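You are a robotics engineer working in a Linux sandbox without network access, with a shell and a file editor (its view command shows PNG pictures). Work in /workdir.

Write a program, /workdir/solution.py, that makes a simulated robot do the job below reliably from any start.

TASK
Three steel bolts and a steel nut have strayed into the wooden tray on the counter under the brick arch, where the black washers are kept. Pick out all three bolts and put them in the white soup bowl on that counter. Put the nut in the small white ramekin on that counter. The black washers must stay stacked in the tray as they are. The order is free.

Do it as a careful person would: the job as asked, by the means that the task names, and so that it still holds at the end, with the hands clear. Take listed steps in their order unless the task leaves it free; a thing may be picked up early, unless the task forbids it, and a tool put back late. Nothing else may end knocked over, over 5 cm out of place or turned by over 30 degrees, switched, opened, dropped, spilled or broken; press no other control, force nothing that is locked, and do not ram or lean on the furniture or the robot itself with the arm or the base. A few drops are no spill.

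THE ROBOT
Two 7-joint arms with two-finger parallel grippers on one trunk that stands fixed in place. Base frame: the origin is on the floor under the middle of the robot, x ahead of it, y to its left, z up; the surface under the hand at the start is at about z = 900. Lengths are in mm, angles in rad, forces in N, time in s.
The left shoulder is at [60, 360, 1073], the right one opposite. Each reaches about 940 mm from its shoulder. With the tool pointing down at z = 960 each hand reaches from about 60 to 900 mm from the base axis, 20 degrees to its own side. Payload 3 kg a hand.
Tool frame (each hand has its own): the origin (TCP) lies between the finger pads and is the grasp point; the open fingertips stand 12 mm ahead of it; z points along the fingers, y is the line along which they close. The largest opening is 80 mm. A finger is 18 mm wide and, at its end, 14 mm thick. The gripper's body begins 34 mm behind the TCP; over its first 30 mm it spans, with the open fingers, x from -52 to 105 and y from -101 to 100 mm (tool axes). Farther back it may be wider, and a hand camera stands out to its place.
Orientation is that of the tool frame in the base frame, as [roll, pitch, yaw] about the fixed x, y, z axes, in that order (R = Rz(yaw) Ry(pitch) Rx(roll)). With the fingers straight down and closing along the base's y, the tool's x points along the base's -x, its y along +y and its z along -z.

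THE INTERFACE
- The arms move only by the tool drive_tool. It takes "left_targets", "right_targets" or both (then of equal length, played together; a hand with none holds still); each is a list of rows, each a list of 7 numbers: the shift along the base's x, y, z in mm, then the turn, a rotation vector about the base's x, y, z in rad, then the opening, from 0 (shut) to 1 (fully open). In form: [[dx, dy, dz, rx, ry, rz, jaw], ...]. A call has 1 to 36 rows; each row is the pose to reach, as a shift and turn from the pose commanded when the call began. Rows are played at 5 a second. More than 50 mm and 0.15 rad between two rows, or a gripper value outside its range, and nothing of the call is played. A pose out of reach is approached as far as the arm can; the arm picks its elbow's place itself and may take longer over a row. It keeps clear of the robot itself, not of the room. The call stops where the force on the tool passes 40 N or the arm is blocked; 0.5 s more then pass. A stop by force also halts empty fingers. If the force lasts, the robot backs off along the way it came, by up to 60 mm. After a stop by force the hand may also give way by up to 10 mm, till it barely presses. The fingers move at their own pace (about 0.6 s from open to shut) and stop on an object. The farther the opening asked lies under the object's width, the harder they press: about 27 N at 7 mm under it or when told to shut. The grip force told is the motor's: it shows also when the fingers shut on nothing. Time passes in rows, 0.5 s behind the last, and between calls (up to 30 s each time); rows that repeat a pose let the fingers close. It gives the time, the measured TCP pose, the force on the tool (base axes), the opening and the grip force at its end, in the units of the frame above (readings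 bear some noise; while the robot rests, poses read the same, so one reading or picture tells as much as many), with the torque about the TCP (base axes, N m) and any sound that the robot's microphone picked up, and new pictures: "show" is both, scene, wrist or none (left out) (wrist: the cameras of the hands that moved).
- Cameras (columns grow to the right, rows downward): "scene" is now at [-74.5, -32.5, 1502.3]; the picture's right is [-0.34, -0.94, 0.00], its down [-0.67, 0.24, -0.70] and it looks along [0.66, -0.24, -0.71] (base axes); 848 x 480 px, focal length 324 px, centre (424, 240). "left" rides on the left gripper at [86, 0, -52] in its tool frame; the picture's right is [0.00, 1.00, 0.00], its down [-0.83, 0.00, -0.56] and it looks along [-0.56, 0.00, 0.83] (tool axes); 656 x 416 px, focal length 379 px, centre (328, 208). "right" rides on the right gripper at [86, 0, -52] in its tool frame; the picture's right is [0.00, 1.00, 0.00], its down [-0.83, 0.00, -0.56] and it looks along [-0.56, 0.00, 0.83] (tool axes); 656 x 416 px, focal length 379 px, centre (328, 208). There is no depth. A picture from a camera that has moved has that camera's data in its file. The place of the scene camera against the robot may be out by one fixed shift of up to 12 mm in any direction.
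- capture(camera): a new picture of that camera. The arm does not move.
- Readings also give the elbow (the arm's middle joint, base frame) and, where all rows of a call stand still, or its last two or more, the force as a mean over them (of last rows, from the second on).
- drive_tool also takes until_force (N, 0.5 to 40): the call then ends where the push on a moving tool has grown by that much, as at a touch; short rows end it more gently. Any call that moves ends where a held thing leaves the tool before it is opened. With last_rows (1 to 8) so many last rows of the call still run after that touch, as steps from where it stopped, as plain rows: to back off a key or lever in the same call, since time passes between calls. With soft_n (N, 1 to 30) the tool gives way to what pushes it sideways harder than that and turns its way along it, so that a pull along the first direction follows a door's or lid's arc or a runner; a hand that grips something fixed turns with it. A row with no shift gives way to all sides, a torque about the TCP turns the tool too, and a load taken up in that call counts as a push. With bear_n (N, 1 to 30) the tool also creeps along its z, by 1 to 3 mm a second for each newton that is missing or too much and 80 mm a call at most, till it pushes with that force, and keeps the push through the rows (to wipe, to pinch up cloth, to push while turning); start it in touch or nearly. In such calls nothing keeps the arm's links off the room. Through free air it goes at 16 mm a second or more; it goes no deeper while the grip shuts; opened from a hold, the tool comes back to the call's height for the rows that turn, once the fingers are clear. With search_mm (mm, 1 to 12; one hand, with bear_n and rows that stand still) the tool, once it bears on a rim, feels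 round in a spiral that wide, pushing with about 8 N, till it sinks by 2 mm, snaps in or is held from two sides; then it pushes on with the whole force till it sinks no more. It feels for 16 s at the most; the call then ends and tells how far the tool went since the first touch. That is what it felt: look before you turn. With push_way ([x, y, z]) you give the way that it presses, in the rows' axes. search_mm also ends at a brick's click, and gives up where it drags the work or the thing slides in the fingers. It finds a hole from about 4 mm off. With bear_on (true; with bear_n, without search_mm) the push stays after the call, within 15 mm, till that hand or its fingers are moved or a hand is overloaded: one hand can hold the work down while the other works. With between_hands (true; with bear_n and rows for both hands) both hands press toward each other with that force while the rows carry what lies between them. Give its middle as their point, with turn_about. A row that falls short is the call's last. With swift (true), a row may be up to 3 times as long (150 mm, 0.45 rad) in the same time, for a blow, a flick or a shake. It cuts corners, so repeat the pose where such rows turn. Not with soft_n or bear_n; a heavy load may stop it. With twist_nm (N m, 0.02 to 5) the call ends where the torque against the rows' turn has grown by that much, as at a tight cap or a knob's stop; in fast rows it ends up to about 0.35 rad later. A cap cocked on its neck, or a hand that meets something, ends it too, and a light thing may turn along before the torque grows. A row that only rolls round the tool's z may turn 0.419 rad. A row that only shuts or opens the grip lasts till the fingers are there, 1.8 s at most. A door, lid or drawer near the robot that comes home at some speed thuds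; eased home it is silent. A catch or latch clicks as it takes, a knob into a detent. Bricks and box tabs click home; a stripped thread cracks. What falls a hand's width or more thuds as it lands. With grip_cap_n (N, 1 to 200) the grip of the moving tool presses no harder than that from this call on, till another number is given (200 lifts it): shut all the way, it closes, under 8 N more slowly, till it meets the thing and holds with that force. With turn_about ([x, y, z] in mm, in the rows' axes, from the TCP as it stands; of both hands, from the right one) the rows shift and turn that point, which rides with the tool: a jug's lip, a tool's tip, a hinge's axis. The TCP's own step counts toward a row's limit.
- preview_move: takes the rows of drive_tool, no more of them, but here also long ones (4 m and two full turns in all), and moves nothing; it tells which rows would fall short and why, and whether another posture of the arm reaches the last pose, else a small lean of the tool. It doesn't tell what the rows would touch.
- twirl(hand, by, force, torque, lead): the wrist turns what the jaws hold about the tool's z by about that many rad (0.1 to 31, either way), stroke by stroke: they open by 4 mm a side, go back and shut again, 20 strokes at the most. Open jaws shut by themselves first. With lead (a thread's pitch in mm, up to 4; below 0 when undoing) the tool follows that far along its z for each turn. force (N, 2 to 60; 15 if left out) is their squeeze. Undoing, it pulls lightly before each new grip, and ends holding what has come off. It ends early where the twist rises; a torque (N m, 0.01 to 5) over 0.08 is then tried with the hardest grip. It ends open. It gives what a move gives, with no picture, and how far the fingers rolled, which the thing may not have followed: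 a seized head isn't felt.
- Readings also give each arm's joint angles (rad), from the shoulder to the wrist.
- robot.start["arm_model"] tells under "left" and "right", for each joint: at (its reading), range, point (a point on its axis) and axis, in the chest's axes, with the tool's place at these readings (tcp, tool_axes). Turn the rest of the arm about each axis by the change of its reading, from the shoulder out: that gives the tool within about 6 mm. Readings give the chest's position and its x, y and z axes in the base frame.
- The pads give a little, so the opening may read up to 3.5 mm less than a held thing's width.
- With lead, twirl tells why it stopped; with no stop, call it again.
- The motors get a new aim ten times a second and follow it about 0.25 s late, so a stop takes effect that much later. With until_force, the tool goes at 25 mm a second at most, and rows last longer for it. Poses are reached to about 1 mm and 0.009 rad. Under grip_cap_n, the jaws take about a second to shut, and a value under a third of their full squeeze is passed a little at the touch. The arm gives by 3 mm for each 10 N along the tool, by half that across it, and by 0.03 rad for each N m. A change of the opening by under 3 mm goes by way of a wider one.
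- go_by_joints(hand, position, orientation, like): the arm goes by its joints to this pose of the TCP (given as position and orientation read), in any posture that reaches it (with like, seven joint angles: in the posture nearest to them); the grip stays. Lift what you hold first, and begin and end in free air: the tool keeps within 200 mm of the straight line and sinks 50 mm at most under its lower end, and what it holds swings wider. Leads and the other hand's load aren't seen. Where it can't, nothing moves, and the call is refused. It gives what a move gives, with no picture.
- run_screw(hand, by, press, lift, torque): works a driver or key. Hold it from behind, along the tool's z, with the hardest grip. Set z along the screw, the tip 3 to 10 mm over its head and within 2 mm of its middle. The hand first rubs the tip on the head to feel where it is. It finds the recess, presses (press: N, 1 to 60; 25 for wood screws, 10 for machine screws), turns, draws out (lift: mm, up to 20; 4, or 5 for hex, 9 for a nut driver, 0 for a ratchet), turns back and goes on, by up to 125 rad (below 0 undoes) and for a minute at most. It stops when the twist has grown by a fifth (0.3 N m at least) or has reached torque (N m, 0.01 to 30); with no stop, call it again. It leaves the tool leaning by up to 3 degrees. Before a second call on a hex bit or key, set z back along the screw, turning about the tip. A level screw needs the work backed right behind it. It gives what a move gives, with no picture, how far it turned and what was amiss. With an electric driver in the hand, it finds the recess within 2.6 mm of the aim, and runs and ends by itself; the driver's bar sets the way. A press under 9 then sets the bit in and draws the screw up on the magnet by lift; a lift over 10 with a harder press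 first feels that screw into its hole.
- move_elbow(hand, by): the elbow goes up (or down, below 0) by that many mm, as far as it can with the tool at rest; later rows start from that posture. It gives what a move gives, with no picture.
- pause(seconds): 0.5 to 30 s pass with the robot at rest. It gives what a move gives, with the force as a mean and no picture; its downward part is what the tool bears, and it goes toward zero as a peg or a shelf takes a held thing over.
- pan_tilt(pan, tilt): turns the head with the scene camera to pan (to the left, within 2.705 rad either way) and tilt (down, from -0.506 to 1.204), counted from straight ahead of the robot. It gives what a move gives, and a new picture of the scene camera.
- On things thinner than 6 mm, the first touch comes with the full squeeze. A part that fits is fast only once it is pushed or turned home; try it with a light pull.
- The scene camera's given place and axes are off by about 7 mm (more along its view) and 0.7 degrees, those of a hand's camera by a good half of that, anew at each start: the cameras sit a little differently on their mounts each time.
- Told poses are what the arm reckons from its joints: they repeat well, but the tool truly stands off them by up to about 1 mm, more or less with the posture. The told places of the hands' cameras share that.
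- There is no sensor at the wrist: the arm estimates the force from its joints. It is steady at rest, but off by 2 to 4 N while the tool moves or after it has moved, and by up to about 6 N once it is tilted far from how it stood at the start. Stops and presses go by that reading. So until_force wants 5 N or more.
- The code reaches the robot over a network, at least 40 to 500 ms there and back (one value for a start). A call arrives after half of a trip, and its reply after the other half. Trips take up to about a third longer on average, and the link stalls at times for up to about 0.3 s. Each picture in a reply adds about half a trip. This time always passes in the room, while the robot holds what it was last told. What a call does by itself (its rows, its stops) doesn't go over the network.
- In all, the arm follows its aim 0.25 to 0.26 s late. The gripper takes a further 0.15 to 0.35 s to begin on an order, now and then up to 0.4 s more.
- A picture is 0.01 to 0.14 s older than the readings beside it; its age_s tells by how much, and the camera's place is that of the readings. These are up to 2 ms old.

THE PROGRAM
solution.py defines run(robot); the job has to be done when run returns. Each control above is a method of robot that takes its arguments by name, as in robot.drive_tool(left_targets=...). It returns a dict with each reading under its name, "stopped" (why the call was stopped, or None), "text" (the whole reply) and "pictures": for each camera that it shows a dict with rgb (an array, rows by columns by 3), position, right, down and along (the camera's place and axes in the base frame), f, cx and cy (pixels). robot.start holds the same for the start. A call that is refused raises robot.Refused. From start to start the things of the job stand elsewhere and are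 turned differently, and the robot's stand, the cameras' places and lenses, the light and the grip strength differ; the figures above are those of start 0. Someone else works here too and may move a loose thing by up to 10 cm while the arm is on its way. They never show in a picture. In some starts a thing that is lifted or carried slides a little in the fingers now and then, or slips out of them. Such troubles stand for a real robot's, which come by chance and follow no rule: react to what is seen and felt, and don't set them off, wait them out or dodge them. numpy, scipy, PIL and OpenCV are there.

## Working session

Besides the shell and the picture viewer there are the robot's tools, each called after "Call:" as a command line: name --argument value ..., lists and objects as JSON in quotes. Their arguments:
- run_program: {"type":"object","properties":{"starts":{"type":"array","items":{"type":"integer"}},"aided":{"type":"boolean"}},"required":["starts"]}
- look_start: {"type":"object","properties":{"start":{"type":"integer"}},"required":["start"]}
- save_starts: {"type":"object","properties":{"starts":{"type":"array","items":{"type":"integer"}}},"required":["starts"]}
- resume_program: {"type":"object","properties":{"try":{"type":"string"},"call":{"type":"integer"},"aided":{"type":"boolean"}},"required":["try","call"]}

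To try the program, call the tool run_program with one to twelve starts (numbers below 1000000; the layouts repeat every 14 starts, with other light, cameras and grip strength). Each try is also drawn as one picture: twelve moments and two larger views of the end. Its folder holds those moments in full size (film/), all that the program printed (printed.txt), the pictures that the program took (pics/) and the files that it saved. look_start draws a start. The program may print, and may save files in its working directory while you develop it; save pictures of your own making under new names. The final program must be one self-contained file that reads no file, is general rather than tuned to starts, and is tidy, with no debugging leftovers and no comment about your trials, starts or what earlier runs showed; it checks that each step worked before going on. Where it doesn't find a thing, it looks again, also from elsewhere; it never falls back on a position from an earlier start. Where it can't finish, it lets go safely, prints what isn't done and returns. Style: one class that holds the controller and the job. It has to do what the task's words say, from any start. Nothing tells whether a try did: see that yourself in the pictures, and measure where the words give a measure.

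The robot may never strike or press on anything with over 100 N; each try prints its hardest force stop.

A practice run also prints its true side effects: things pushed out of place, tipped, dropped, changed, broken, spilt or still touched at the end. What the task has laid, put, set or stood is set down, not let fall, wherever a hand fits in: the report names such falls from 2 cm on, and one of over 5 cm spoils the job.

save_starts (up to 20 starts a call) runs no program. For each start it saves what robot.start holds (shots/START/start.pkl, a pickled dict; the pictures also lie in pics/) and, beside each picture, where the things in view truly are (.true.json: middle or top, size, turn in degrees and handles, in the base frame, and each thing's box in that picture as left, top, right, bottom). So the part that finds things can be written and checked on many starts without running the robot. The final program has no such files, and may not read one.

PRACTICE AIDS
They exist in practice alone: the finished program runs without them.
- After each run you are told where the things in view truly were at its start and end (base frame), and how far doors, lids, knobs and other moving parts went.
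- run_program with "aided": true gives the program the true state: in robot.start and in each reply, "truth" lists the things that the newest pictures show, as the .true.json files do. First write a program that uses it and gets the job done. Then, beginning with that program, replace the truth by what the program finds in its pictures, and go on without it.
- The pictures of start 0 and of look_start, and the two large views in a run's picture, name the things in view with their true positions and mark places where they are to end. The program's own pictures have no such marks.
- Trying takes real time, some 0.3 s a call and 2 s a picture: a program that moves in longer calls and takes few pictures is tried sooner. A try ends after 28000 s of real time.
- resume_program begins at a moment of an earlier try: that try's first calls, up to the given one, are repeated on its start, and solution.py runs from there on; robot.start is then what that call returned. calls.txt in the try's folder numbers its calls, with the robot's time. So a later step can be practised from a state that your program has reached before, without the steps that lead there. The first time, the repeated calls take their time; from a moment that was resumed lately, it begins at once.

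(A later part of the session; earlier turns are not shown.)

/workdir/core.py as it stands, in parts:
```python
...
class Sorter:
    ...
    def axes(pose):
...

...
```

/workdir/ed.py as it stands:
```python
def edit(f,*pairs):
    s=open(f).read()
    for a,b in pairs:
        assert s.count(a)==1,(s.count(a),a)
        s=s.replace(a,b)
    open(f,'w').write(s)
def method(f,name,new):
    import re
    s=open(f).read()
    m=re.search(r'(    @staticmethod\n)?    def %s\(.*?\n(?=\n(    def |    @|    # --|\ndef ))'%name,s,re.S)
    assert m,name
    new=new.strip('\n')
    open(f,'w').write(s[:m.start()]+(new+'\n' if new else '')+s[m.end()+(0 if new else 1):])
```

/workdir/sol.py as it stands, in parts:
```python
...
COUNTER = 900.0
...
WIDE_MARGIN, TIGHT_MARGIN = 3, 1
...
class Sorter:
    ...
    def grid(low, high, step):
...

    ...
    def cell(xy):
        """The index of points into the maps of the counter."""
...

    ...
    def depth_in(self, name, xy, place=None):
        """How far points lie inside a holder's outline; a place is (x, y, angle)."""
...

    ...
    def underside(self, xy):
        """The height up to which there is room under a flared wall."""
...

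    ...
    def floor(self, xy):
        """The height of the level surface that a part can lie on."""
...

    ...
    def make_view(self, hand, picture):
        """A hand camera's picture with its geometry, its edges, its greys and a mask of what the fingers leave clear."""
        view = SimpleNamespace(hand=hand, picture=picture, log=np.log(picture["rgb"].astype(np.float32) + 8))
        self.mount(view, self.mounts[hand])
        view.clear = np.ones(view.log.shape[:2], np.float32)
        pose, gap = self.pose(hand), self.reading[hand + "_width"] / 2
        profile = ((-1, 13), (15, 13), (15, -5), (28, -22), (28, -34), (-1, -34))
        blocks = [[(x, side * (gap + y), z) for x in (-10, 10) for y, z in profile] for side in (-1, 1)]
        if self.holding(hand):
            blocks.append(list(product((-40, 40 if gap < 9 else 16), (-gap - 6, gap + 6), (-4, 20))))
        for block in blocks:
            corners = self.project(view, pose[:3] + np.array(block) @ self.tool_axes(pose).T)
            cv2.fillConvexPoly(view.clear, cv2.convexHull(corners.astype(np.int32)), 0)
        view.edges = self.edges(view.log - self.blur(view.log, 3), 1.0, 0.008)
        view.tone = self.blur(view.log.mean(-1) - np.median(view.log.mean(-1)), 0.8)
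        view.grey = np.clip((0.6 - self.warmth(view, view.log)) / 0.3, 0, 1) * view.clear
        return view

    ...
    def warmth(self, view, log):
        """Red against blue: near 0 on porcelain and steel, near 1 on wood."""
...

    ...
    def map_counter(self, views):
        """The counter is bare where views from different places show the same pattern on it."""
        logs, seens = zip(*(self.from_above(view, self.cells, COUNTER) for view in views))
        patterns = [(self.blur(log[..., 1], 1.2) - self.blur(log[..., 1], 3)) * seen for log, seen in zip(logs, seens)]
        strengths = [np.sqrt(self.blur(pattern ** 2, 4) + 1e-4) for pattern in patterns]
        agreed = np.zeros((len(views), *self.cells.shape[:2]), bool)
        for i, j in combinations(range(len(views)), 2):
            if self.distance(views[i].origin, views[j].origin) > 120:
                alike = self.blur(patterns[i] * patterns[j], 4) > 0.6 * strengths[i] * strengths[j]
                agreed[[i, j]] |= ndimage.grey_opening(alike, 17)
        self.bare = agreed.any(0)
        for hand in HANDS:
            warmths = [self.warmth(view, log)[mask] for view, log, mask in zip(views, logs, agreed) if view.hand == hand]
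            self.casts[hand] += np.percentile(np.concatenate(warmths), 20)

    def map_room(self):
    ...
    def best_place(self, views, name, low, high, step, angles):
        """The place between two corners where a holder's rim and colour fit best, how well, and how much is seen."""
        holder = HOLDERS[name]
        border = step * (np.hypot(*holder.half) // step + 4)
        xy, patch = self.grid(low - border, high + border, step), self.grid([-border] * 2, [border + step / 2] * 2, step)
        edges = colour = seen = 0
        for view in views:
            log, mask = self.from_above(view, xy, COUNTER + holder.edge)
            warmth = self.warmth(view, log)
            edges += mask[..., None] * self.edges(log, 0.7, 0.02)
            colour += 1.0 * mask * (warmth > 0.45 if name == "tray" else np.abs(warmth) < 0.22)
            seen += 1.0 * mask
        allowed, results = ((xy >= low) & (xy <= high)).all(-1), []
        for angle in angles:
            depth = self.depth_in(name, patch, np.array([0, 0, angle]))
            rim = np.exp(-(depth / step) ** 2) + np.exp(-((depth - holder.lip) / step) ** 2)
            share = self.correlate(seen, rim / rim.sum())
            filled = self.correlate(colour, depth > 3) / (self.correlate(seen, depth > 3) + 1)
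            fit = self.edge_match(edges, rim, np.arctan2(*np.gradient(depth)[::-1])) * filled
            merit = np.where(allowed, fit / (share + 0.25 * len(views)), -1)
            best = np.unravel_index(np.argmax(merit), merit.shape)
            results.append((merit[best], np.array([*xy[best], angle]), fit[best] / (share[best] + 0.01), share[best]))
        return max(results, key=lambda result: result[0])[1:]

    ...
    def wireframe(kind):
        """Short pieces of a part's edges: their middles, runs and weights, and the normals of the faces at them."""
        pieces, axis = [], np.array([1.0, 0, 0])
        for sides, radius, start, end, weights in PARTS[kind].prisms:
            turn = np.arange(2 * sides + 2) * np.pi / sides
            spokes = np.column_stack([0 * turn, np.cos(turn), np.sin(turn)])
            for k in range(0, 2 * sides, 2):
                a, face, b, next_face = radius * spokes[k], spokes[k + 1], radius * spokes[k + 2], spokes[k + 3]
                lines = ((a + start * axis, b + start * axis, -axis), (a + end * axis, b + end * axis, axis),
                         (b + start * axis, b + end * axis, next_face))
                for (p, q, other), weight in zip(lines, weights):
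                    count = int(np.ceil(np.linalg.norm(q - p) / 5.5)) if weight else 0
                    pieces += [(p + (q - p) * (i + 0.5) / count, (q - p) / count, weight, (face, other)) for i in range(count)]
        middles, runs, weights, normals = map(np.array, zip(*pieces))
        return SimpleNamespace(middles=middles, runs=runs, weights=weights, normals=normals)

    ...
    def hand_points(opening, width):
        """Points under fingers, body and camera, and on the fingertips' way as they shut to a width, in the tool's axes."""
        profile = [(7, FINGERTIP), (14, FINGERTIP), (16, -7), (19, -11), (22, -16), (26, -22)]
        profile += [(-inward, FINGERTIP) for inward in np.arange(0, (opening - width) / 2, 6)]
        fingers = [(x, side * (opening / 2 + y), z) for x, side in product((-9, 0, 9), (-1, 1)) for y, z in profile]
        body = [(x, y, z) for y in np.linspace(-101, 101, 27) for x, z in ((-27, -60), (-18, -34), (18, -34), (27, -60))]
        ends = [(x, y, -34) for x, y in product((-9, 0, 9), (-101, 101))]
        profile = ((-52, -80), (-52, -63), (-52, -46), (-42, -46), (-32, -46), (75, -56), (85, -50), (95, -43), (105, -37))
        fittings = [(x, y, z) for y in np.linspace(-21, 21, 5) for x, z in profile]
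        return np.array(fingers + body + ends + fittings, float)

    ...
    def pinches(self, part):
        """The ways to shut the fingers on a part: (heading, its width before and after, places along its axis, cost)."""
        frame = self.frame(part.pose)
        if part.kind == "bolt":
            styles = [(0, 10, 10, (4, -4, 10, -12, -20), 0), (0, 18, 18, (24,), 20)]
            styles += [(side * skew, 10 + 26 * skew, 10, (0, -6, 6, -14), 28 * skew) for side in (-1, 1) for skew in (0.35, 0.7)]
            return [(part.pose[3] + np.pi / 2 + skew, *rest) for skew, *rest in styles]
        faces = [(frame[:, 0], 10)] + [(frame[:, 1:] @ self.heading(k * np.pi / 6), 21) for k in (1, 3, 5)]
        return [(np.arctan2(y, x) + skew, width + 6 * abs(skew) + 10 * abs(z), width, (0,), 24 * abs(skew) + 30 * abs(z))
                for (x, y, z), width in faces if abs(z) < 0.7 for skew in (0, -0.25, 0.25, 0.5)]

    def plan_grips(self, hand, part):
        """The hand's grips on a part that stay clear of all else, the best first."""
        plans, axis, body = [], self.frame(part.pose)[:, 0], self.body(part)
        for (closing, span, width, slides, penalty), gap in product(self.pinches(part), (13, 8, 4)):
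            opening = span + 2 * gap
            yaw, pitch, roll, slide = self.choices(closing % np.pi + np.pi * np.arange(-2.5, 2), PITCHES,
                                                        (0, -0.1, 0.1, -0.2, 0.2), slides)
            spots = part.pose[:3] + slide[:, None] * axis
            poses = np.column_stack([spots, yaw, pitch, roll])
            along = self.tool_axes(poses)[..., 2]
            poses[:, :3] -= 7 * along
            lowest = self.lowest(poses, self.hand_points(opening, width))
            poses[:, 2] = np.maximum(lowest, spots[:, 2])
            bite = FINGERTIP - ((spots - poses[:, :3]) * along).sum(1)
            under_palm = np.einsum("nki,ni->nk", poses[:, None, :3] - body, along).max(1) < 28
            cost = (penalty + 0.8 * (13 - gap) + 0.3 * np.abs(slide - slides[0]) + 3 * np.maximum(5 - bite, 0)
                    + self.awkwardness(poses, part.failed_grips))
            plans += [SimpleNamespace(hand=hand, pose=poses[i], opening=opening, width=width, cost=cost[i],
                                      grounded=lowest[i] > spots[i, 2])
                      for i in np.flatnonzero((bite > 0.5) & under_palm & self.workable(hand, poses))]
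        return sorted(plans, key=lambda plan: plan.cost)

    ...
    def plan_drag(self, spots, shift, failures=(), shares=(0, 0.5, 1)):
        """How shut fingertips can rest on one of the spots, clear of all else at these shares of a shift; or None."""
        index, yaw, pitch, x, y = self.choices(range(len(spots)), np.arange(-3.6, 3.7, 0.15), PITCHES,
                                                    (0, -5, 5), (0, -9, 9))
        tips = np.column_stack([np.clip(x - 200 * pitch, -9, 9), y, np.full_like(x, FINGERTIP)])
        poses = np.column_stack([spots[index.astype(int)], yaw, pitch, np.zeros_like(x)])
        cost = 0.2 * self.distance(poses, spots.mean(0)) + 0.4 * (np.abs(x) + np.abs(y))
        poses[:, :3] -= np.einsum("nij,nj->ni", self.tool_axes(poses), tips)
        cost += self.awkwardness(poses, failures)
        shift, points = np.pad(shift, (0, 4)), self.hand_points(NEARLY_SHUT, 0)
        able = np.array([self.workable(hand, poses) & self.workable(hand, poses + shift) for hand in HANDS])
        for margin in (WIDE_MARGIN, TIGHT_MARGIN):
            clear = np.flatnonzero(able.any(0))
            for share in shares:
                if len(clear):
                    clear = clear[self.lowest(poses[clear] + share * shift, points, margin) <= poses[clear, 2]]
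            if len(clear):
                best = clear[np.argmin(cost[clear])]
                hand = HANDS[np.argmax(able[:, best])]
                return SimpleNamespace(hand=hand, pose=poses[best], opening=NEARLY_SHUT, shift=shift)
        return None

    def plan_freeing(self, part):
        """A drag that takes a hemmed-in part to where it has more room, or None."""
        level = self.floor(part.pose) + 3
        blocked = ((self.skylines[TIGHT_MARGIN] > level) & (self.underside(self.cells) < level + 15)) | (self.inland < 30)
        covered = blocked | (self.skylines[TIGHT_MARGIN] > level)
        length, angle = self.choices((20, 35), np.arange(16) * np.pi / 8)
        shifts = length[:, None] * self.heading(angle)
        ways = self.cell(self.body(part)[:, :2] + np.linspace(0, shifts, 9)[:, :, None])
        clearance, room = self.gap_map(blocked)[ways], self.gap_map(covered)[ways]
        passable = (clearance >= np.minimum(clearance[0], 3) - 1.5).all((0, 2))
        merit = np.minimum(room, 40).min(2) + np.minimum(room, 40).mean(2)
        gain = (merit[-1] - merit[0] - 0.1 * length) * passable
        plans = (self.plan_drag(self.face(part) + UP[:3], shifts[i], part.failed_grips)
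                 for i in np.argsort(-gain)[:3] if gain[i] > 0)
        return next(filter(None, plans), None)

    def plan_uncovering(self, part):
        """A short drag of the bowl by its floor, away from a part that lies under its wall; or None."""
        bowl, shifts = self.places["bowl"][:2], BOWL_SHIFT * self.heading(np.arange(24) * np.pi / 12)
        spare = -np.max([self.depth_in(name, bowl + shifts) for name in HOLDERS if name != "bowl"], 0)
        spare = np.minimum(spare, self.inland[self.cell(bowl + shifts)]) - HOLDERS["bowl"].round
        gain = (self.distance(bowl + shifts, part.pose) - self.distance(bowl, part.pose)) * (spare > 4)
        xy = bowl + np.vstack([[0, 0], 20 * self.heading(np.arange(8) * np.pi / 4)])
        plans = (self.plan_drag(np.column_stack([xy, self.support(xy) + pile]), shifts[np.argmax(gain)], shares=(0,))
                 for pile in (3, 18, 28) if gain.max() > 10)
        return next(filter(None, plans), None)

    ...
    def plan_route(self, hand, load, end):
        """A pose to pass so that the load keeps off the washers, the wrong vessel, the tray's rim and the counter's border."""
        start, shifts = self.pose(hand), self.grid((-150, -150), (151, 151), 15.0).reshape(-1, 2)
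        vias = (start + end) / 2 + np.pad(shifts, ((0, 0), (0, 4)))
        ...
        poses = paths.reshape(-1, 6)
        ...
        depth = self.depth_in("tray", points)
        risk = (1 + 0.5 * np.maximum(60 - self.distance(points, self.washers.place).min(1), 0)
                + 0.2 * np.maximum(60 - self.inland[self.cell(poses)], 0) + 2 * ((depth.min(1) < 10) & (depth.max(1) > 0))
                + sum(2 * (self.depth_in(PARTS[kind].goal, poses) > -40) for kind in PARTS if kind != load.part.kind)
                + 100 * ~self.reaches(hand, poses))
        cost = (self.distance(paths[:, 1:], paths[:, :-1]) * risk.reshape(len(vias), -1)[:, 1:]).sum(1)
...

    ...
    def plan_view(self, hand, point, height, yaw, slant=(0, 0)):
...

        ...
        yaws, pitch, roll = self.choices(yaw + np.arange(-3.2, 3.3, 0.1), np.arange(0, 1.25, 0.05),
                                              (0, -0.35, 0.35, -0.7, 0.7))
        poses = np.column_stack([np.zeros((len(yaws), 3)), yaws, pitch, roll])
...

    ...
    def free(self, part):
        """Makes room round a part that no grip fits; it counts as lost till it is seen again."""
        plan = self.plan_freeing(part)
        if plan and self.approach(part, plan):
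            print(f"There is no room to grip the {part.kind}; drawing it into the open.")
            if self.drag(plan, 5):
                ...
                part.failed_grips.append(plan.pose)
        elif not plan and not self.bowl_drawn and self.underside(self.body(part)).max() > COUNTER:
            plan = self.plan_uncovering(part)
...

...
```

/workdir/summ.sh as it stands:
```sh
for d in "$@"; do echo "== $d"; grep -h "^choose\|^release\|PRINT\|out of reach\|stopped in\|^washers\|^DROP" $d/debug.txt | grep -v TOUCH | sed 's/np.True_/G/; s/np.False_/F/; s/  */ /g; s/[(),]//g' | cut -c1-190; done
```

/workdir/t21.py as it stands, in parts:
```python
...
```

```bash
cd /workdir && cat > e2.py <<'E'
from ed import *
f='sol.py'
edit(f,
('"""A hand camera\'s picture with its geometry, its edges, its greys and a mask of what the fingers leave clear."""',
 '"""A hand camera\'s picture with its geometry, edges, tones, greys and a mask of what the fingers leave clear."""'.replace('and a mask of what the fingers leave clear','and what the fingers leave clear')),
('''            warmths = [self.warmth(view, log)[mask] for view, log, mask in zip(views, logs, agreed) if view.hand == hand]
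''','''            warmths = [self.warmth(view, log)[mask]
                       for view, log, mask in zip(views, logs, agreed) if view.hand == hand]
'''),
('''        xy, patch = self.grid(low - border, high + border, step), self.grid([-border] * 2, [border + step / 2] * 2, step)
''','''        xy = self.grid(low - border, high + border, step)
        patch = self.grid([-border] * 2, [border + step / 2] * 2, step)
'''),
('''                    pieces += [(p + (q - p) * (i + 0.5) / count, (q - p) / count, weight, (face, other)) for i in range(count)]
''','''                    pieces += [(p + (q - p) * (i + 0.5) / count, (q - p) / count, weight, (face, other))
                               for i in range(count)]
'''),
('"""Points under fingers, body and camera, and on the fingertips\' way as they shut to a width, in the tool\'s axes."""',
 '"""In the tool\'s axes: points under the hand, and on the fingertips\' way as they shut to a width."""'),
('''        body = [(x, y, z) for y in np.linspace(-101, 101, 27) for x, z in ((-27, -60), (-18, -34), (18, -34), (27, -60))]
''','''        profile = ((-27, -60), (-18, -34), (18, -34), (27, -60))
        body = [(x, y, z) for y in np.linspace(-101, 101, 27) for x, z in profile]
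'''),
('''        profile = ((-52, -80), (-52, -63), (-52, -46), (-42, -46), (-32, -46), (75, -56), (85, -50), (95, -43), (105, -37))
''','''        profile = ((-52, -80), (-52, -63), (-52, -46), (-42, -46), (-32, -46),
                   (75, -56), (85, -50), (95, -43), (105, -37))
'''),
('"""The ways to shut the fingers on a part: (heading, its width before and after, places along its axis, cost)."""',
 '"""The ways to pinch a part: (heading, its width before and after, places along its axis, cost)."""'),
('''            styles += [(side * skew, 10 + 26 * skew, 10, (0, -6, 6, -14), 28 * skew) for side in (-1, 1) for skew in (0.35, 0.7)]
''','''            styles += [(side * skew, 10 + 26 * skew, 10, (0, -6, 6, -14), 28 * skew)
                       for side in (-1, 1) for skew in (0.35, 0.7)]
'''),
('''        return [(np.arctan2(y, x) + skew, width + 6 * abs(skew) + 10 * abs(z), width, (0,), 24 * abs(skew) + 30 * abs(z))
''','''        return [(np.arctan2(y, x) + skew, width + 6 * abs(skew) + 10 * abs(z), width, (0,),
                 24 * abs(skew) + 30 * abs(z))
'''),
('''        blocked = ((self.skylines[TIGHT_MARGIN] > level) & (self.underside(self.cells) < level + 15)) | (self.inland < 30)
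        covered = blocked | (self.skylines[TIGHT_MARGIN] > level)
''','''        raised, brink = self.skylines[TIGHT_MARGIN] > level, self.inland < 30
        covered, blocked = raised | brink, (raised & (self.underside(self.cells) < level + 15)) | brink
'''),
('"""A pose to pass so that the load keeps off the washers, the wrong vessel, the tray\'s rim and the counter\'s border."""',
 '"""A pose to pass so that the load keeps off the washers, the wrong vessel, the tray\'s rim and the brink."""'),
('''                + 0.2 * np.maximum(60 - self.inland[self.cell(poses)], 0) + 2 * ((depth.min(1) < 10) & (depth.max(1) > 0))
''','''                + 0.2 * np.maximum(60 - self.inland[self.cell(poses)], 0)
                + 2 * ((depth.min(1) < 10) & (depth.max(1) > 0))
'''),
('''                                                        (0, -0.1, 0.1, -0.2, 0.2), slides)''','''                                                   (0, -0.1, 0.1, -0.2, 0.2), slides)'''),
('''                                                    (0, -5, 5), (0, -9, 9))''','''                                               (0, -5, 5), (0, -9, 9))'''),
('''                                              (0, -0.35, 0.35, -0.7, 0.7))''','''                                         (0, -0.35, 0.35, -0.7, 0.7))'''),
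)
E
python3 e2.py && awk 'length>120{print FNR": "length}' sol.py; python3 -c "import ast;ast.parse(open('sol.py').read())"; cat sol.py dev_base.py dev_u.py dev_s.py > solution.py
```

```text
(no output)
```

Call:
run_program --starts '[55,41,43,50,58,60]' --aided true

```text
start 55: the program ran to its end; ended at 289 s after 131 calls; force stops 0; side effects: bolt was let fall 5 cm into its place; picture: runs/016_start55/film.png
truly, at the start (base frame, mm): bolt middle [782.0, 155.0, 912.0], turned 180.0 degrees; soup bowl middle [612.0, -156.0, 924.0], turned -12.0 degrees; bolt middle [702.0, 35.0, 912.0], turned 180.0 degrees; bolt middle [782.0, 35.0, 912.0], turned 180.0 degrees; nut middle [702.0, 155.0, 911.0], turned -180.0 degrees; ramekin middle [623.0, -404.0, 925.0], turned 130.0 degrees; tap washer middle [742.0, 95.0, 909.0], turned -180.0 degrees; tap washer middle [742.0, 95.0, 915.0], turned 180.0 degrees; tap washer middle [742.0, 95.0, 921.0], turned 180.0 degrees; batter jug middle [659.0, 402.0, 955.0], turned 150.0 degrees; fruit tray middle [742.0, 95.0, 917.0], turned -180.0 degrees; wafer iron switch middle [860.0, 332.0, 927.0], turned to -11.0 degrees (shut -11.0, open 11.0); wafer iron lid middle [986.0, 320.0, 977.0], turned to -0.0 degrees (shut 0.0, open 92.0)
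truly, at the end (base frame, mm): bolt middle [611.0, -138.0, 911.0], turned 173.0 degrees; soup bowl middle [612.0, -156.0, 924.0], turned -12.0 degrees; bolt middle [603.0, -157.0, 911.0], turned 162.0 degrees; bolt middle [608.0, -176.0, 911.0], turned -15.0 degrees; nut middle [622.0, -403.0, 909.0], turned -31.0 degrees; ramekin middle [623.0, -404.0, 925.0], turned 130.0 degrees; tap washer middle [742.0, 95.0, 921.0], turned -180.0 degrees; batter jug middle [659.0, 402.0, 955.0], turned 150.0 degrees
truly, parts that move: wafer iron switch turns from -11 (shut) to 11 (open) degrees: -11 at the start, -11 to -11 on the way, -11 at the end; wafer iron lid turns from 0 (shut) to 92 (open) degrees: -0 at the start, -0 to -0 on the way, -0 at the end; blender dial turns from 0 (shut) to 100 (open) degrees: 0 at the start, 0 to 0 on the way, 0 at the end; air fryer heat knob turns from 0 (shut) to 150 (open) degrees: 0 at the start, 0 to 0 on the way, 0 at the end
Done: the bolts and the nut are in their vessels.

start 41: the program ran to its end; ended at 283 s after 130 calls; force stops 0; side effects: bolt was dropped, not set down; bolt was let fall 6 cm into its place; picture: runs/016_start41/film.png
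truly, at the start (base frame, mm): bolt middle [782.0, 155.0, 912.0], turned 180.0 degrees; soup bowl middle [612.0, -156.0, 924.0], turned -12.0 degrees; bolt middle [702.0, 35.0, 912.0], turned 180.0 degrees; bolt middle [782.0, 35.0, 912.0], turned 180.0 degrees; nut middle [702.0, 155.0, 911.0], turned 180.0 degrees; ramekin middle [623.0, -404.0, 925.0], turned 130.0 degrees; tap washer middle [742.0, 95.0, 909.0], turned 180.0 degrees; tap washer middle [742.0, 95.0, 915.0], turned 180.0 degrees; tap washer middle [742.0, 95.0, 921.0], turned 180.0 degrees; fruit tray middle [742.0, 95.0, 917.0], turned 180.0 degrees; batter jug middle [659.0, 402.0, 955.0], turned 150.0 degrees; wafer iron switch middle [860.0, 332.0, 927.0], turned to -11.0 degrees (shut -11.0, open 11.0)
truly, at the end (base frame, mm): bolt middle [626.0, -175.0, 914.0], turned -136.0 degrees; soup bowl middle [610.0, -160.0, 924.0], turned -10.0 degrees; bolt middle [606.0, -165.0, 911.0], turned -153.0 degrees; bolt middle [604.0, -143.0, 911.0], turned -160.0 degrees; nut middle [622.0, -404.0, 909.0], turned -179.0 degrees; ramekin middle [623.0, -404.0, 925.0], turned 130.0 degrees; tap washer middle [742.0, 95.0, 921.0], turned 180.0 degrees; batter jug middle [659.0, 402.0, 955.0], turned 150.0 degrees
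truly, parts that move: wafer iron switch turns from -11 (shut) to 11 (open) degrees: -11 at the start, -11 to -11 on the way, -11 at the end; wafer iron lid turns from 0 (shut) to 92 (open) degrees: -0 at the start, -0 to -0 on the way, -0 at the end; blender dial turns from 0 (shut) to 100 (open) degrees: 0 at the start, 0 to 0 on the way, 0 at the end; air fryer heat knob turns from 0 (shut) to 150 (open) degrees: 0 at the start, 0 to 0 on the way, 0 at the end
Done: the bolts and the nut are in their vessels.

start 43: the program ran to its end; ended at 320 s after 145 calls; force stops 0; side effects: none; picture: runs/016_start43/film.png
truly, at the start (base frame, mm): bolt middle [832.0, 155.0, 912.0], turned 180.0 degrees; soup bowl middle [878.0, -280.0, 924.0], turned 24.0 degrees; bolt middle [752.0, 35.0, 912.0], turned 180.0 degrees; bolt middle [832.0, 35.0, 912.0], turned 180.0 degrees; nut middle [752.0, 155.0, 911.0], turned -180.0 degrees; ramekin middle [807.0, -481.0, 925.0], turned 60.0 degrees; tap washer middle [792.0, 95.0, 909.0], turned -180.0 degrees; tap washer middle [792.0, 95.0, 915.0], turned 180.0 degrees; tap washer middle [792.0, 95.0, 921.0], turned 180.0 degrees; batter jug middle [709.0, 402.0, 955.0], turned 150.0 degrees; fruit tray middle [792.0, 95.0, 917.0], turned -180.0 degrees
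truly, at the end (base frame, mm): bolt middle [869.0, -287.0, 920.0], turned 15.0 degrees; soup bowl middle [878.0, -280.0, 924.0], turned 24.0 degrees; ramekin middle [807.0, -481.0, 925.0], turned 60.0 degrees; tap washer middle [792.0, 95.0, 921.0], turned 180.0 degrees; batter jug middle [709.0, 402.0, 955.0], turned 150.0 degrees
truly, parts that move: wafer iron switch turns from -11 (shut) to 11 (open) degrees: -11 at the start, -11 to -11 on the way, -11 at the end; wafer iron lid turns from 0 (shut) to 92 (open) degrees: -0 at the start, -0 to -0 on the way, -0 at the end; blender dial turns from 0 (shut) to 100 (open) degrees: 0 at the start, 0 to 0 on the way, 0 at the end; air fryer heat knob turns from 0 (shut) to 150 (open) degrees: 0 at the start, 0 to 0 on the way, 0 at the end; air fryer basket slides from 0 (shut) to 160 (open) mm: 0 at the start, 0 to 0 on the way, 0 at the end; air fryer timer turns from 0 (shut) to 240 (open) degrees: 0 at the start, 0 to 0 on the way, 0 at the end
Done: the bolts and the nut are in their vessels.

start 50: the program ran to its end; ended at 329 s after 149 calls; force stops 0; side effects: bolt was dropped, not set down; bolt was let fall 5 cm into its place; picture: runs/016_start50/film.png
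truly, at the start (base frame, mm): bolt middle [732.0, 205.0, 912.0], turned 180.0 degrees; soup bowl middle [657.0, -87.0, 924.0], turned -4.0 degrees; bolt middle [652.0, 85.0, 912.0], turned 180.0 degrees; bolt middle [732.0, 85.0, 912.0], turned 180.0 degrees; nut middle [652.0, 205.0, 911.0], turned 180.0 degrees; ramekin middle [601.0, -291.0, 925.0], turned -64.0 degrees; tap washer middle [692.0, 145.0, 909.0], turned 180.0 degrees; tap washer middle [692.0, 145.0, 915.0], turned 180.0 degrees; tap washer middle [692.0, 145.0, 921.0], turned 180.0 degrees; batter jug middle [609.0, 452.0, 955.0], turned 150.0 degrees; fruit tray middle [692.0, 145.0, 917.0], turned 180.0 degrees
truly, at the end (base frame, mm): bolt middle [650.0, -111.0, 924.0], turned 137.0 degrees; soup bowl middle [645.0, -105.0, 924.0], turned -5.0 degrees; bolt middle [640.0, -126.0, 911.0], turned 173.0 degrees; bolt middle [644.0, -88.0, 911.0], turned 179.0 degrees; nut middle [603.0, -291.0, 909.0], turned 165.0 degrees; ramekin middle [601.0, -291.0, 925.0], turned -64.0 degrees; tap washer middle [692.0, 145.0, 921.0], turned -180.0 degrees; batter jug middle [609.0, 452.0, 955.0], turned 150.0 degrees; air fryer heat knob middle [830.0, -763.0, 1135.0], turned to 0.0 degrees (shut 0.0, open 150.0); air fryer timer middle [800.0, -829.0, 1135.0], turned to 0.0 degrees (shut 0.0, open 240.0); blender lid middle [950.0, -535.0, 1267.0], turned -118.0 degrees; blender dial middle [870.0, -493.0, 987.0], turned to 0.0 degrees (shut 0.0, open 100.0)
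truly, parts that move: wafer iron switch turns from -11 (shut) to 11 (open) degrees: -11 at the start, -11 to -11 on the way, -11 at the end; wafer iron lid turns from 0 (shut) to 92 (open) degrees: -0 at the start, -0 to -0 on the way, -0 at the end; blender dial turns from 0 (shut) to 100 (open) degrees: 0 at the start, 0 to 0 on the way, 0 at the end; air fryer heat knob turns from 0 (shut) to 150 (open) degrees: 0 at the start, 0 to 0 on the way, 0 at the end; air fryer timer turns from 0 (shut) to 240 (open) degrees: 0 at the start, 0 to 0 on the way, 0 at the end
Done: the bolts and the nut are in their vessels.

start 58: the program ran to its end; ended at 817 s after 278 calls; force stops 0; side effects: none; picture: runs/016_start58/film.png
truly, at the start (base frame, mm): bolt middle [782.0, 255.0, 912.0], turned 180.0 degrees; soup bowl middle [789.0, -87.0, 924.0], turned -104.0 degrees; bolt middle [702.0, 135.0, 912.0], turned 180.0 degrees; bolt middle [782.0, 135.0, 912.0], turned 180.0 degrees; nut middle [702.0, 255.0, 911.0], turned 180.0 degrees; ramekin middle [730.0, -296.0, 925.0], turned 91.0 degrees; tap washer middle [742.0, 195.0, 909.0], turned 180.0 degrees; tap washer middle [742.0, 195.0, 915.0], turned 180.0 degrees; tap washer middle [742.0, 195.0, 921.0], turned 180.0 degrees; batter jug middle [659.0, 502.0, 955.0], turned 150.0 degrees; fruit tray middle [742.0, 195.0, 917.0], turned 180.0 degrees; wafer iron switch middle [860.0, 432.0, 927.0], turned to -11.0 degrees (shut -11.0, open 11.0); wafer iron lid middle [986.0, 420.0, 977.0], turned to -0.0 degrees (shut 0.0, open 92.0)
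truly, at the end (base frame, mm): bolt middle [785.0, -69.0, 911.0], turned 178.0 degrees; soup bowl middle [789.0, -87.0, 924.0], turned -104.0 degrees; bolt middle [788.0, -99.0, 911.0], turned 157.0 degrees; bolt middle [781.0, -83.0, 912.0], turned 167.0 degrees; nut middle [731.0, -296.0, 909.0], turned 149.0 degrees; ramekin middle [730.0, -296.0, 925.0], turned 91.0 degrees; tap washer middle [742.0, 195.0, 921.0], turned 180.0 degrees; batter jug middle [659.0, 502.0, 955.0], turned 150.0 degrees; air fryer heat knob middle [880.0, -713.0, 1135.0], turned to 0.0 degrees (shut 0.0, open 150.0); air fryer timer middle [850.0, -779.0, 1135.0], turned to 0.0 degrees (shut 0.0, open 240.0)
truly, parts that move: wafer iron switch turns from -11 (shut) to 11 (open) degrees: -11 at the start, -11 to -11 on the way, -11 at the end; wafer iron lid turns from 0 (shut) to 92 (open) degrees: -0 at the start, -0 to -0 on the way, -0 at the end; blender dial turns from 0 (shut) to 100 (open) degrees: 0 at the start, 0 to 0 on the way, 0 at the end; air fryer basket slides from 0 (shut) to 160 (open) mm: 0 at the start, 0 to 0 on the way, 0 at the end; air fryer heat knob turns from 0 (shut) to 150 (open) degrees: 0 at the start, 0 to 0 on the way, 0 at the end; air fryer timer turns from 0 (shut) to 240 (open) degrees: 0 at the start, 0 to 0 on the way, 0 at the end
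Done: the bolts and the nut are in their vessels.

start 60: the program ran to its end; ended at 341 s after 154 calls; force stops 0; side effects: none; picture: runs/016_start60/film.png
truly, at the start (base frame, mm): bolt middle [832.0, 155.0, 912.0], turned 180.0 degrees; soup bowl middle [642.0, -182.0, 924.0], turned -89.0 degrees; bolt middle [752.0, 35.0, 912.0], turned 180.0 degrees; bolt middle [832.0, 35.0, 912.0], turned 180.0 degrees; nut middle [752.0, 155.0, 911.0], turned 180.0 degrees; ramekin middle [847.0, -207.0, 925.0], turned 12.0 degrees; tap washer middle [792.0, 95.0, 909.0], turned 180.0 degrees; tap washer middle [792.0, 95.0, 915.0], turned 180.0 degrees; tap washer middle [792.0, 95.0, 921.0], turned 180.0 degrees; batter jug middle [709.0, 402.0, 955.0], turned 150.0 degrees; fruit tray middle [792.0, 95.0, 917.0], turned 180.0 degrees; wafer iron switch middle [910.0, 332.0, 927.0], turned to -11.0 degrees (shut -11.0, open 11.0)
truly, at the end (base frame, mm): bolt middle [630.0, -190.0, 919.0], turned 134.0 degrees; soup bowl middle [643.0, -185.0, 924.0], turned -93.0 degrees; bolt middle [641.0, -175.0, 911.0], turned -164.0 degrees; bolt middle [643.0, -200.0, 911.0], turned -169.0 degrees; ramekin middle [847.0, -207.0, 925.0], turned 12.0 degrees; tap washer middle [792.0, 95.0, 921.0], turned 180.0 degrees; batter jug middle [709.0, 402.0, 955.0], turned 150.0 degrees
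truly, parts that move: wafer iron switch turns from -11 (shut) to 11 (open) degrees: -11 at the start, -11 to -11 on the way, -11 at the end; wafer iron lid turns from 0 (shut) to 92 (open) degrees: -0 at the start, -0 to -0 on the way, -0 at the end; blender dial turns from 0 (shut) to 100 (open) degrees: 0 at the start, 0 to 0 on the way, 0 at the end; air fryer heat knob turns from 0 (shut) to 150 (open) degrees: 0 at the start, 0 to 0 on the way, 0 at the end
Done: the bolts and the nut are in their vessels.
```

```bash
cd /workdir && cp sol.py solution.py; bash summ.sh runs/016_start58 runs/016_start50 | cut -c1-150; python3 t21.py | grep 016
```

```text
== runs/016_start58
washers [742. 196.] dtype=float32 np.int64369 [-0.5 1. ]
choose bolt [781.25 135.82 912.3 0.02 0.07 0. ] 'left' [783.84 135.87 921.55 0.02 0.2  0. ] 36 7.4 G 2.8
release [790.08 -68.49 927.88 0.15 0.4 0. ] fall 6.9 pile 6.8
DROP bolt [786. -3.] [-69 -4 -248]
PRINT The bolt slipped out of the fingers.
choose bolt [772.14 51.03 906.3 -0.02 0.07 0. ] None 0.8
PRINT There is no room to grip the bolt; drawing it into the open.
PRINT drag left [745. 51.54 920.4 1.5 0. 0. ] [ 25. -25.] 5
PRINT dragged True
PRINT Looking for a bolt.
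choose bolt [795.14 27.44 906.3 -0.03 0.07 0. ] None 1.1
PRINT There is no room to grip the bolt; drawing it into the open.
PRINT drag left [796.99 27.53 924.21 -0. 0.3 0. ] [35. 0.] 5
PRINT dragged True
PRINT Looking for a bolt.
choose bolt [821.46 26.83 906.3 -0.04 0.07 0. ] None 0.8
PRINT There is no room to grip the bolt; drawing it into the open.
PRINT drag left [817.27 26.4 923.79 -0.15 0.3 0. ] [20. 0.] 5
PRINT dragged True
choose bolt [700.85 135.93 912.3 0.01 0.07 0. ] 'right' [703.45 135.94 921.55 0.01 0.2  0. ] 36 7.4 G 3.2
PRINT The bolt cannot be reached as planned; starting over.
choose bolt [744.68 94.55 912.3 6.14 0.07 0. ] None 1.1
PRINT There is no room to grip the bolt; drawing it into the open.
PRINT drag left [747.43 94.14 928.5 -0. 0. 0. ] [ 0. 35.] 5
PRINT dragged True
PRINT Looking for a bolt.
choose bolt [742.53 128.23 912.3 6.23 0.07 0. ] 'left' [745.13 128.08 921.55 -0.06 0.2  0. ] 36 7.5 G 2.4
release [777.79 -93.98 926.82 -0.75 0.3 0. ] fall 6.0 pile 6.0
DROP bolt [762. 17.] [-49 -27 -264]
PRINT The bolt slipped out of the fingers.
choose bolt [744.42 42.48 906.3 6.15 0.07 0. ] None 0.9
PRINT There is no room to grip the bolt; drawing it into the open.
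PRINT drag left [741.25 42.9 922.08 -0. 0. 0. ] [-32. -13.] 5
PRINT dragged True
choose bolt [780.87 255.96 912.3 0.01 0.07 0. ] 'left' [783.47 255.98 921.55 0.01 0.2  0. ] 36 7.4 G 1.3
release [777.93 -93.48 926.39 -0.75 0.3 0. ] fall 5.9 pile 5.9
DROP bolt [845. 223.] [-8 -235 -481]
PRINT The bolt slipped out of the fingers.
choose bolt [788.57 256.97 912.3 0.16 0.07 0. ] 'left' [791.13 257.38 921.55 0.16 0.2  0. ] 36 7.7 G 1.7
release [789.89 -68.97 927.88 0.15 0.4 0. ] fall 7.5 pile 7.0
choose nut [701.09 255.89 911. -0.01 1.57 0. ] 'left' [701.09 255.89 920.  0.52 0.  0. ] 47.0 7.0 G RELAY 0.8
release [629.81 -15.03 914.65 0.45 0. 0. ] fall 2.0 pile 2.0
choose nut [630.31 -14.18 905. -0.09 1.57 0. ] 'right' [630.31 -14.18 914.  0.43 0.  0. ] 47.0 6.9 G 1.9
release [ 729.33 -296.27 930. 0.3 0. 0. ] fall 10.4 pile 0.1
DROP nut [ 713. -249.] [-315 -100 0]
PRINT The nut slipped out of the fingers.
choose nut [ 702.04 -216.11 905. -0.18 1.57 0. ] 'right' [ 702.04 -216.11 915.  -1.75 0.  0. ] 47.0 12.5 G 1.6
release [ 731.1 -296.03 928.83 -2.1 0. 0. ] fall 9.5 pile 0.0
choose bolt [834.67 27.8 906.3 -0.04 0.07 0. ] None 0.8
PRINT Looking for a bolt.
choose bolt [834.15 27.03 905.77 -0.04 0.04 -0.05] None 0.8
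PRINT Looking for a bolt.
choose bolt [834.4 27.09 905.51 -0.04 0.08 -0.08] None 0.8
PRINT Looking for a bolt.
choose bolt [834.2 27.27 905.08 -0.04 0.05 -0.03] None 0.8
choose bolt [720.79 32.48 906.3 6.16 0.07 0. ] 'right' [726.41 31.13 917.53 -0.47 0.  0.1 ] 27.1 35.2 G 2.0
release [ 794.34 -104.42 926.42 -0.45 0.1 0. ] fall 4.0 pile 3.1
choose bolt [835.09 26.75 906.3 -0.04 0.07 0. ] None 1.5
PRINT Looking for a bolt.
choose bolt [834.48 27.76 905.17 -0.03 0.05 1.13] None 1.2
PRINT Looking for a bolt.
choose bolt [834.56 27.11 907.33 -0.04 0.08 -0.07] 'left' [838.9  28.32 919.08 -0.39 0.3  -0.1 ] 35.1 36.3 G 1.4
release [780.56 -86.66 936.6 -0.45 0.3 0. ] fall 10.8 pile 10.8
washers [742. 196.] dtype=float32 np.int64371 [-0.5 1. ]
PRINT Done: the bolts and the nut are in their vessels.
== runs/016_start50
washers [692. 144.] dtype=float32 np.int64379 [ 0.5 -0.5]
choose bolt [652.27 84.55 912.3 0.01 0.07 0. ] 'left' [656.26 84.6  920.  0.01 0.  0. ] 36 1.3 G 4.3
release [ 662.05 -100.03 920.92 -0. 0. 0. ] fall 1.2 pile 1.2
DROP bolt [ 662. -100.] [-116 67 -151]
PRINT The bolt slipped out of the fingers.
choose bolt [732.06 84.47 912.3 -0. 0.07 0. ] 'left' [736.05 84.46 920.  -0.  0.  0. ] 36 1.3 G 3.4
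release [657.14 -68.98 929.6 0.15 -0.1 0. ] fall 10.0 pile 4.0
DROP bolt [712. 20.] [5 -40 -281]
PRINT The bolt slipped out of the fingers.
choose bolt [712.92 36. 912.3 0.04 0.07 0. ] None 1.0
PRINT There is no room to grip the bolt; drawing it into the open.
PRINT drag left [719.56 42.83 929.34 1.05 0.1 0. ] [ 0. 35.] 5
PRINT dragged True
PRINT Looking for a bolt.
choose bolt [712.95 69.94 912.3 6.1 0.07 0. ] 'left' [716.88 69.22 920.  -0.18 0.  0. ] 36 1.6 G 4.2
release [661.12 -69.85 926.27 -0. 0.1 0. ] fall 6.0 pile 4.4
choose nut [651.86 204.84 911. -0. 1.57 0. ] 'left' [651.86 204.84 920.  0.52 0.  0. ] 47.0 7.0 G 3.0
release [ 600.43 -290.39 933.64 -0.75 0.3 0. ] fall 13.9 pile 3.0
DROP nut [641. 183.] [44 -190 -426]
PRINT The nut slipped out of the fingers.
choose nut [637.92 175.9 911. -0.07 1.57 0. ] 'right' [637.29 175.6  920.84 0.45 0.1  0. ] 47.0 9.8 G 2.2
release [ 601.73 -291.54 930. 0.3 0. 0. ] fall 9.2 pile 1.1
choose bolt [731.89 204.94 912.3 -0. 0.07 0. ] 'left' [735.88 204.94 920.  -0.  0.  0. ] 36 1.3 G 3.1
release [659.39 -87.14 932.68 -0. 0.3 0. ] fall 11.6 pile 9.6
DROP bolt [695. -24.] [-40 7 -233]
PRINT The bolt slipped out of the fingers.
choose bolt [697.9 -11.07 906.3 5.43 0.07 0. ] None 0.8
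PRINT The bolt lies under the bowl's wall; easing the bowl aside.
PRINT drag left [658. -87. 935. -0. 0. 0.] [-19. -33.] 10
PRINT dragged True
PRINT The bowl is not seen where it was; looking for it.
PRINT Looking for a bolt.
choose bolt [697.46 -11.32 906.3 5.43 0.07 0. ] 'left' [697.46 -11.32 916.  1.59 0.  0. ] 54.2 30.9 G 3.4
release [ 645.33 -105.04 932.91 2.4 -0.1 0. ] fall 12.8 pile 4.8
washers [692. 144.] dtype=float32 np.int64380 [ 0.5 -0.5]
PRINT Done: the bolts and the nut are in their vessels.
runs/016_start41 [('soup bowl', 115, [-2.0, -4.0, 0.0])]
runs/016_start43 []
runs/016_start50 [('soup bowl', 119, [-11.0, -18.0, 0.0])]
runs/016_start55 []
runs/016_start58 []
runs/016_start60 [('soup bowl', 76, [2.0, -3.0, 0.0])]
```

```bash
cd /workdir && cat > e3.py <<'E'
from ed import *
f='sol.py'
edit(f,
('''        plan = self.plan_freeing(part)
        if plan and''','''        plan = self.plan_freeing(part)
        by_bowl = self.floor(part.pose) == COUNTER and self.depth_in("bowl", self.body(part)).max() > -40
        if plan and'''),
('elif not plan and not self.bowl_drawn and self.underside(self.body(part)).max() > COUNTER:','elif not plan and by_bowl and not self.bowl_drawn:'),
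("lies under the bowl's wall; easing the bowl aside.","lies too close to the bowl; easing the bowl aside."),
("away from a part that lies under its wall; or None.","away from a part that lies by its wall; or None."),
)
E
python3 e3.py && cp sol.py solution.py && python3 -c "import solution"
```

```text
(no output)
```

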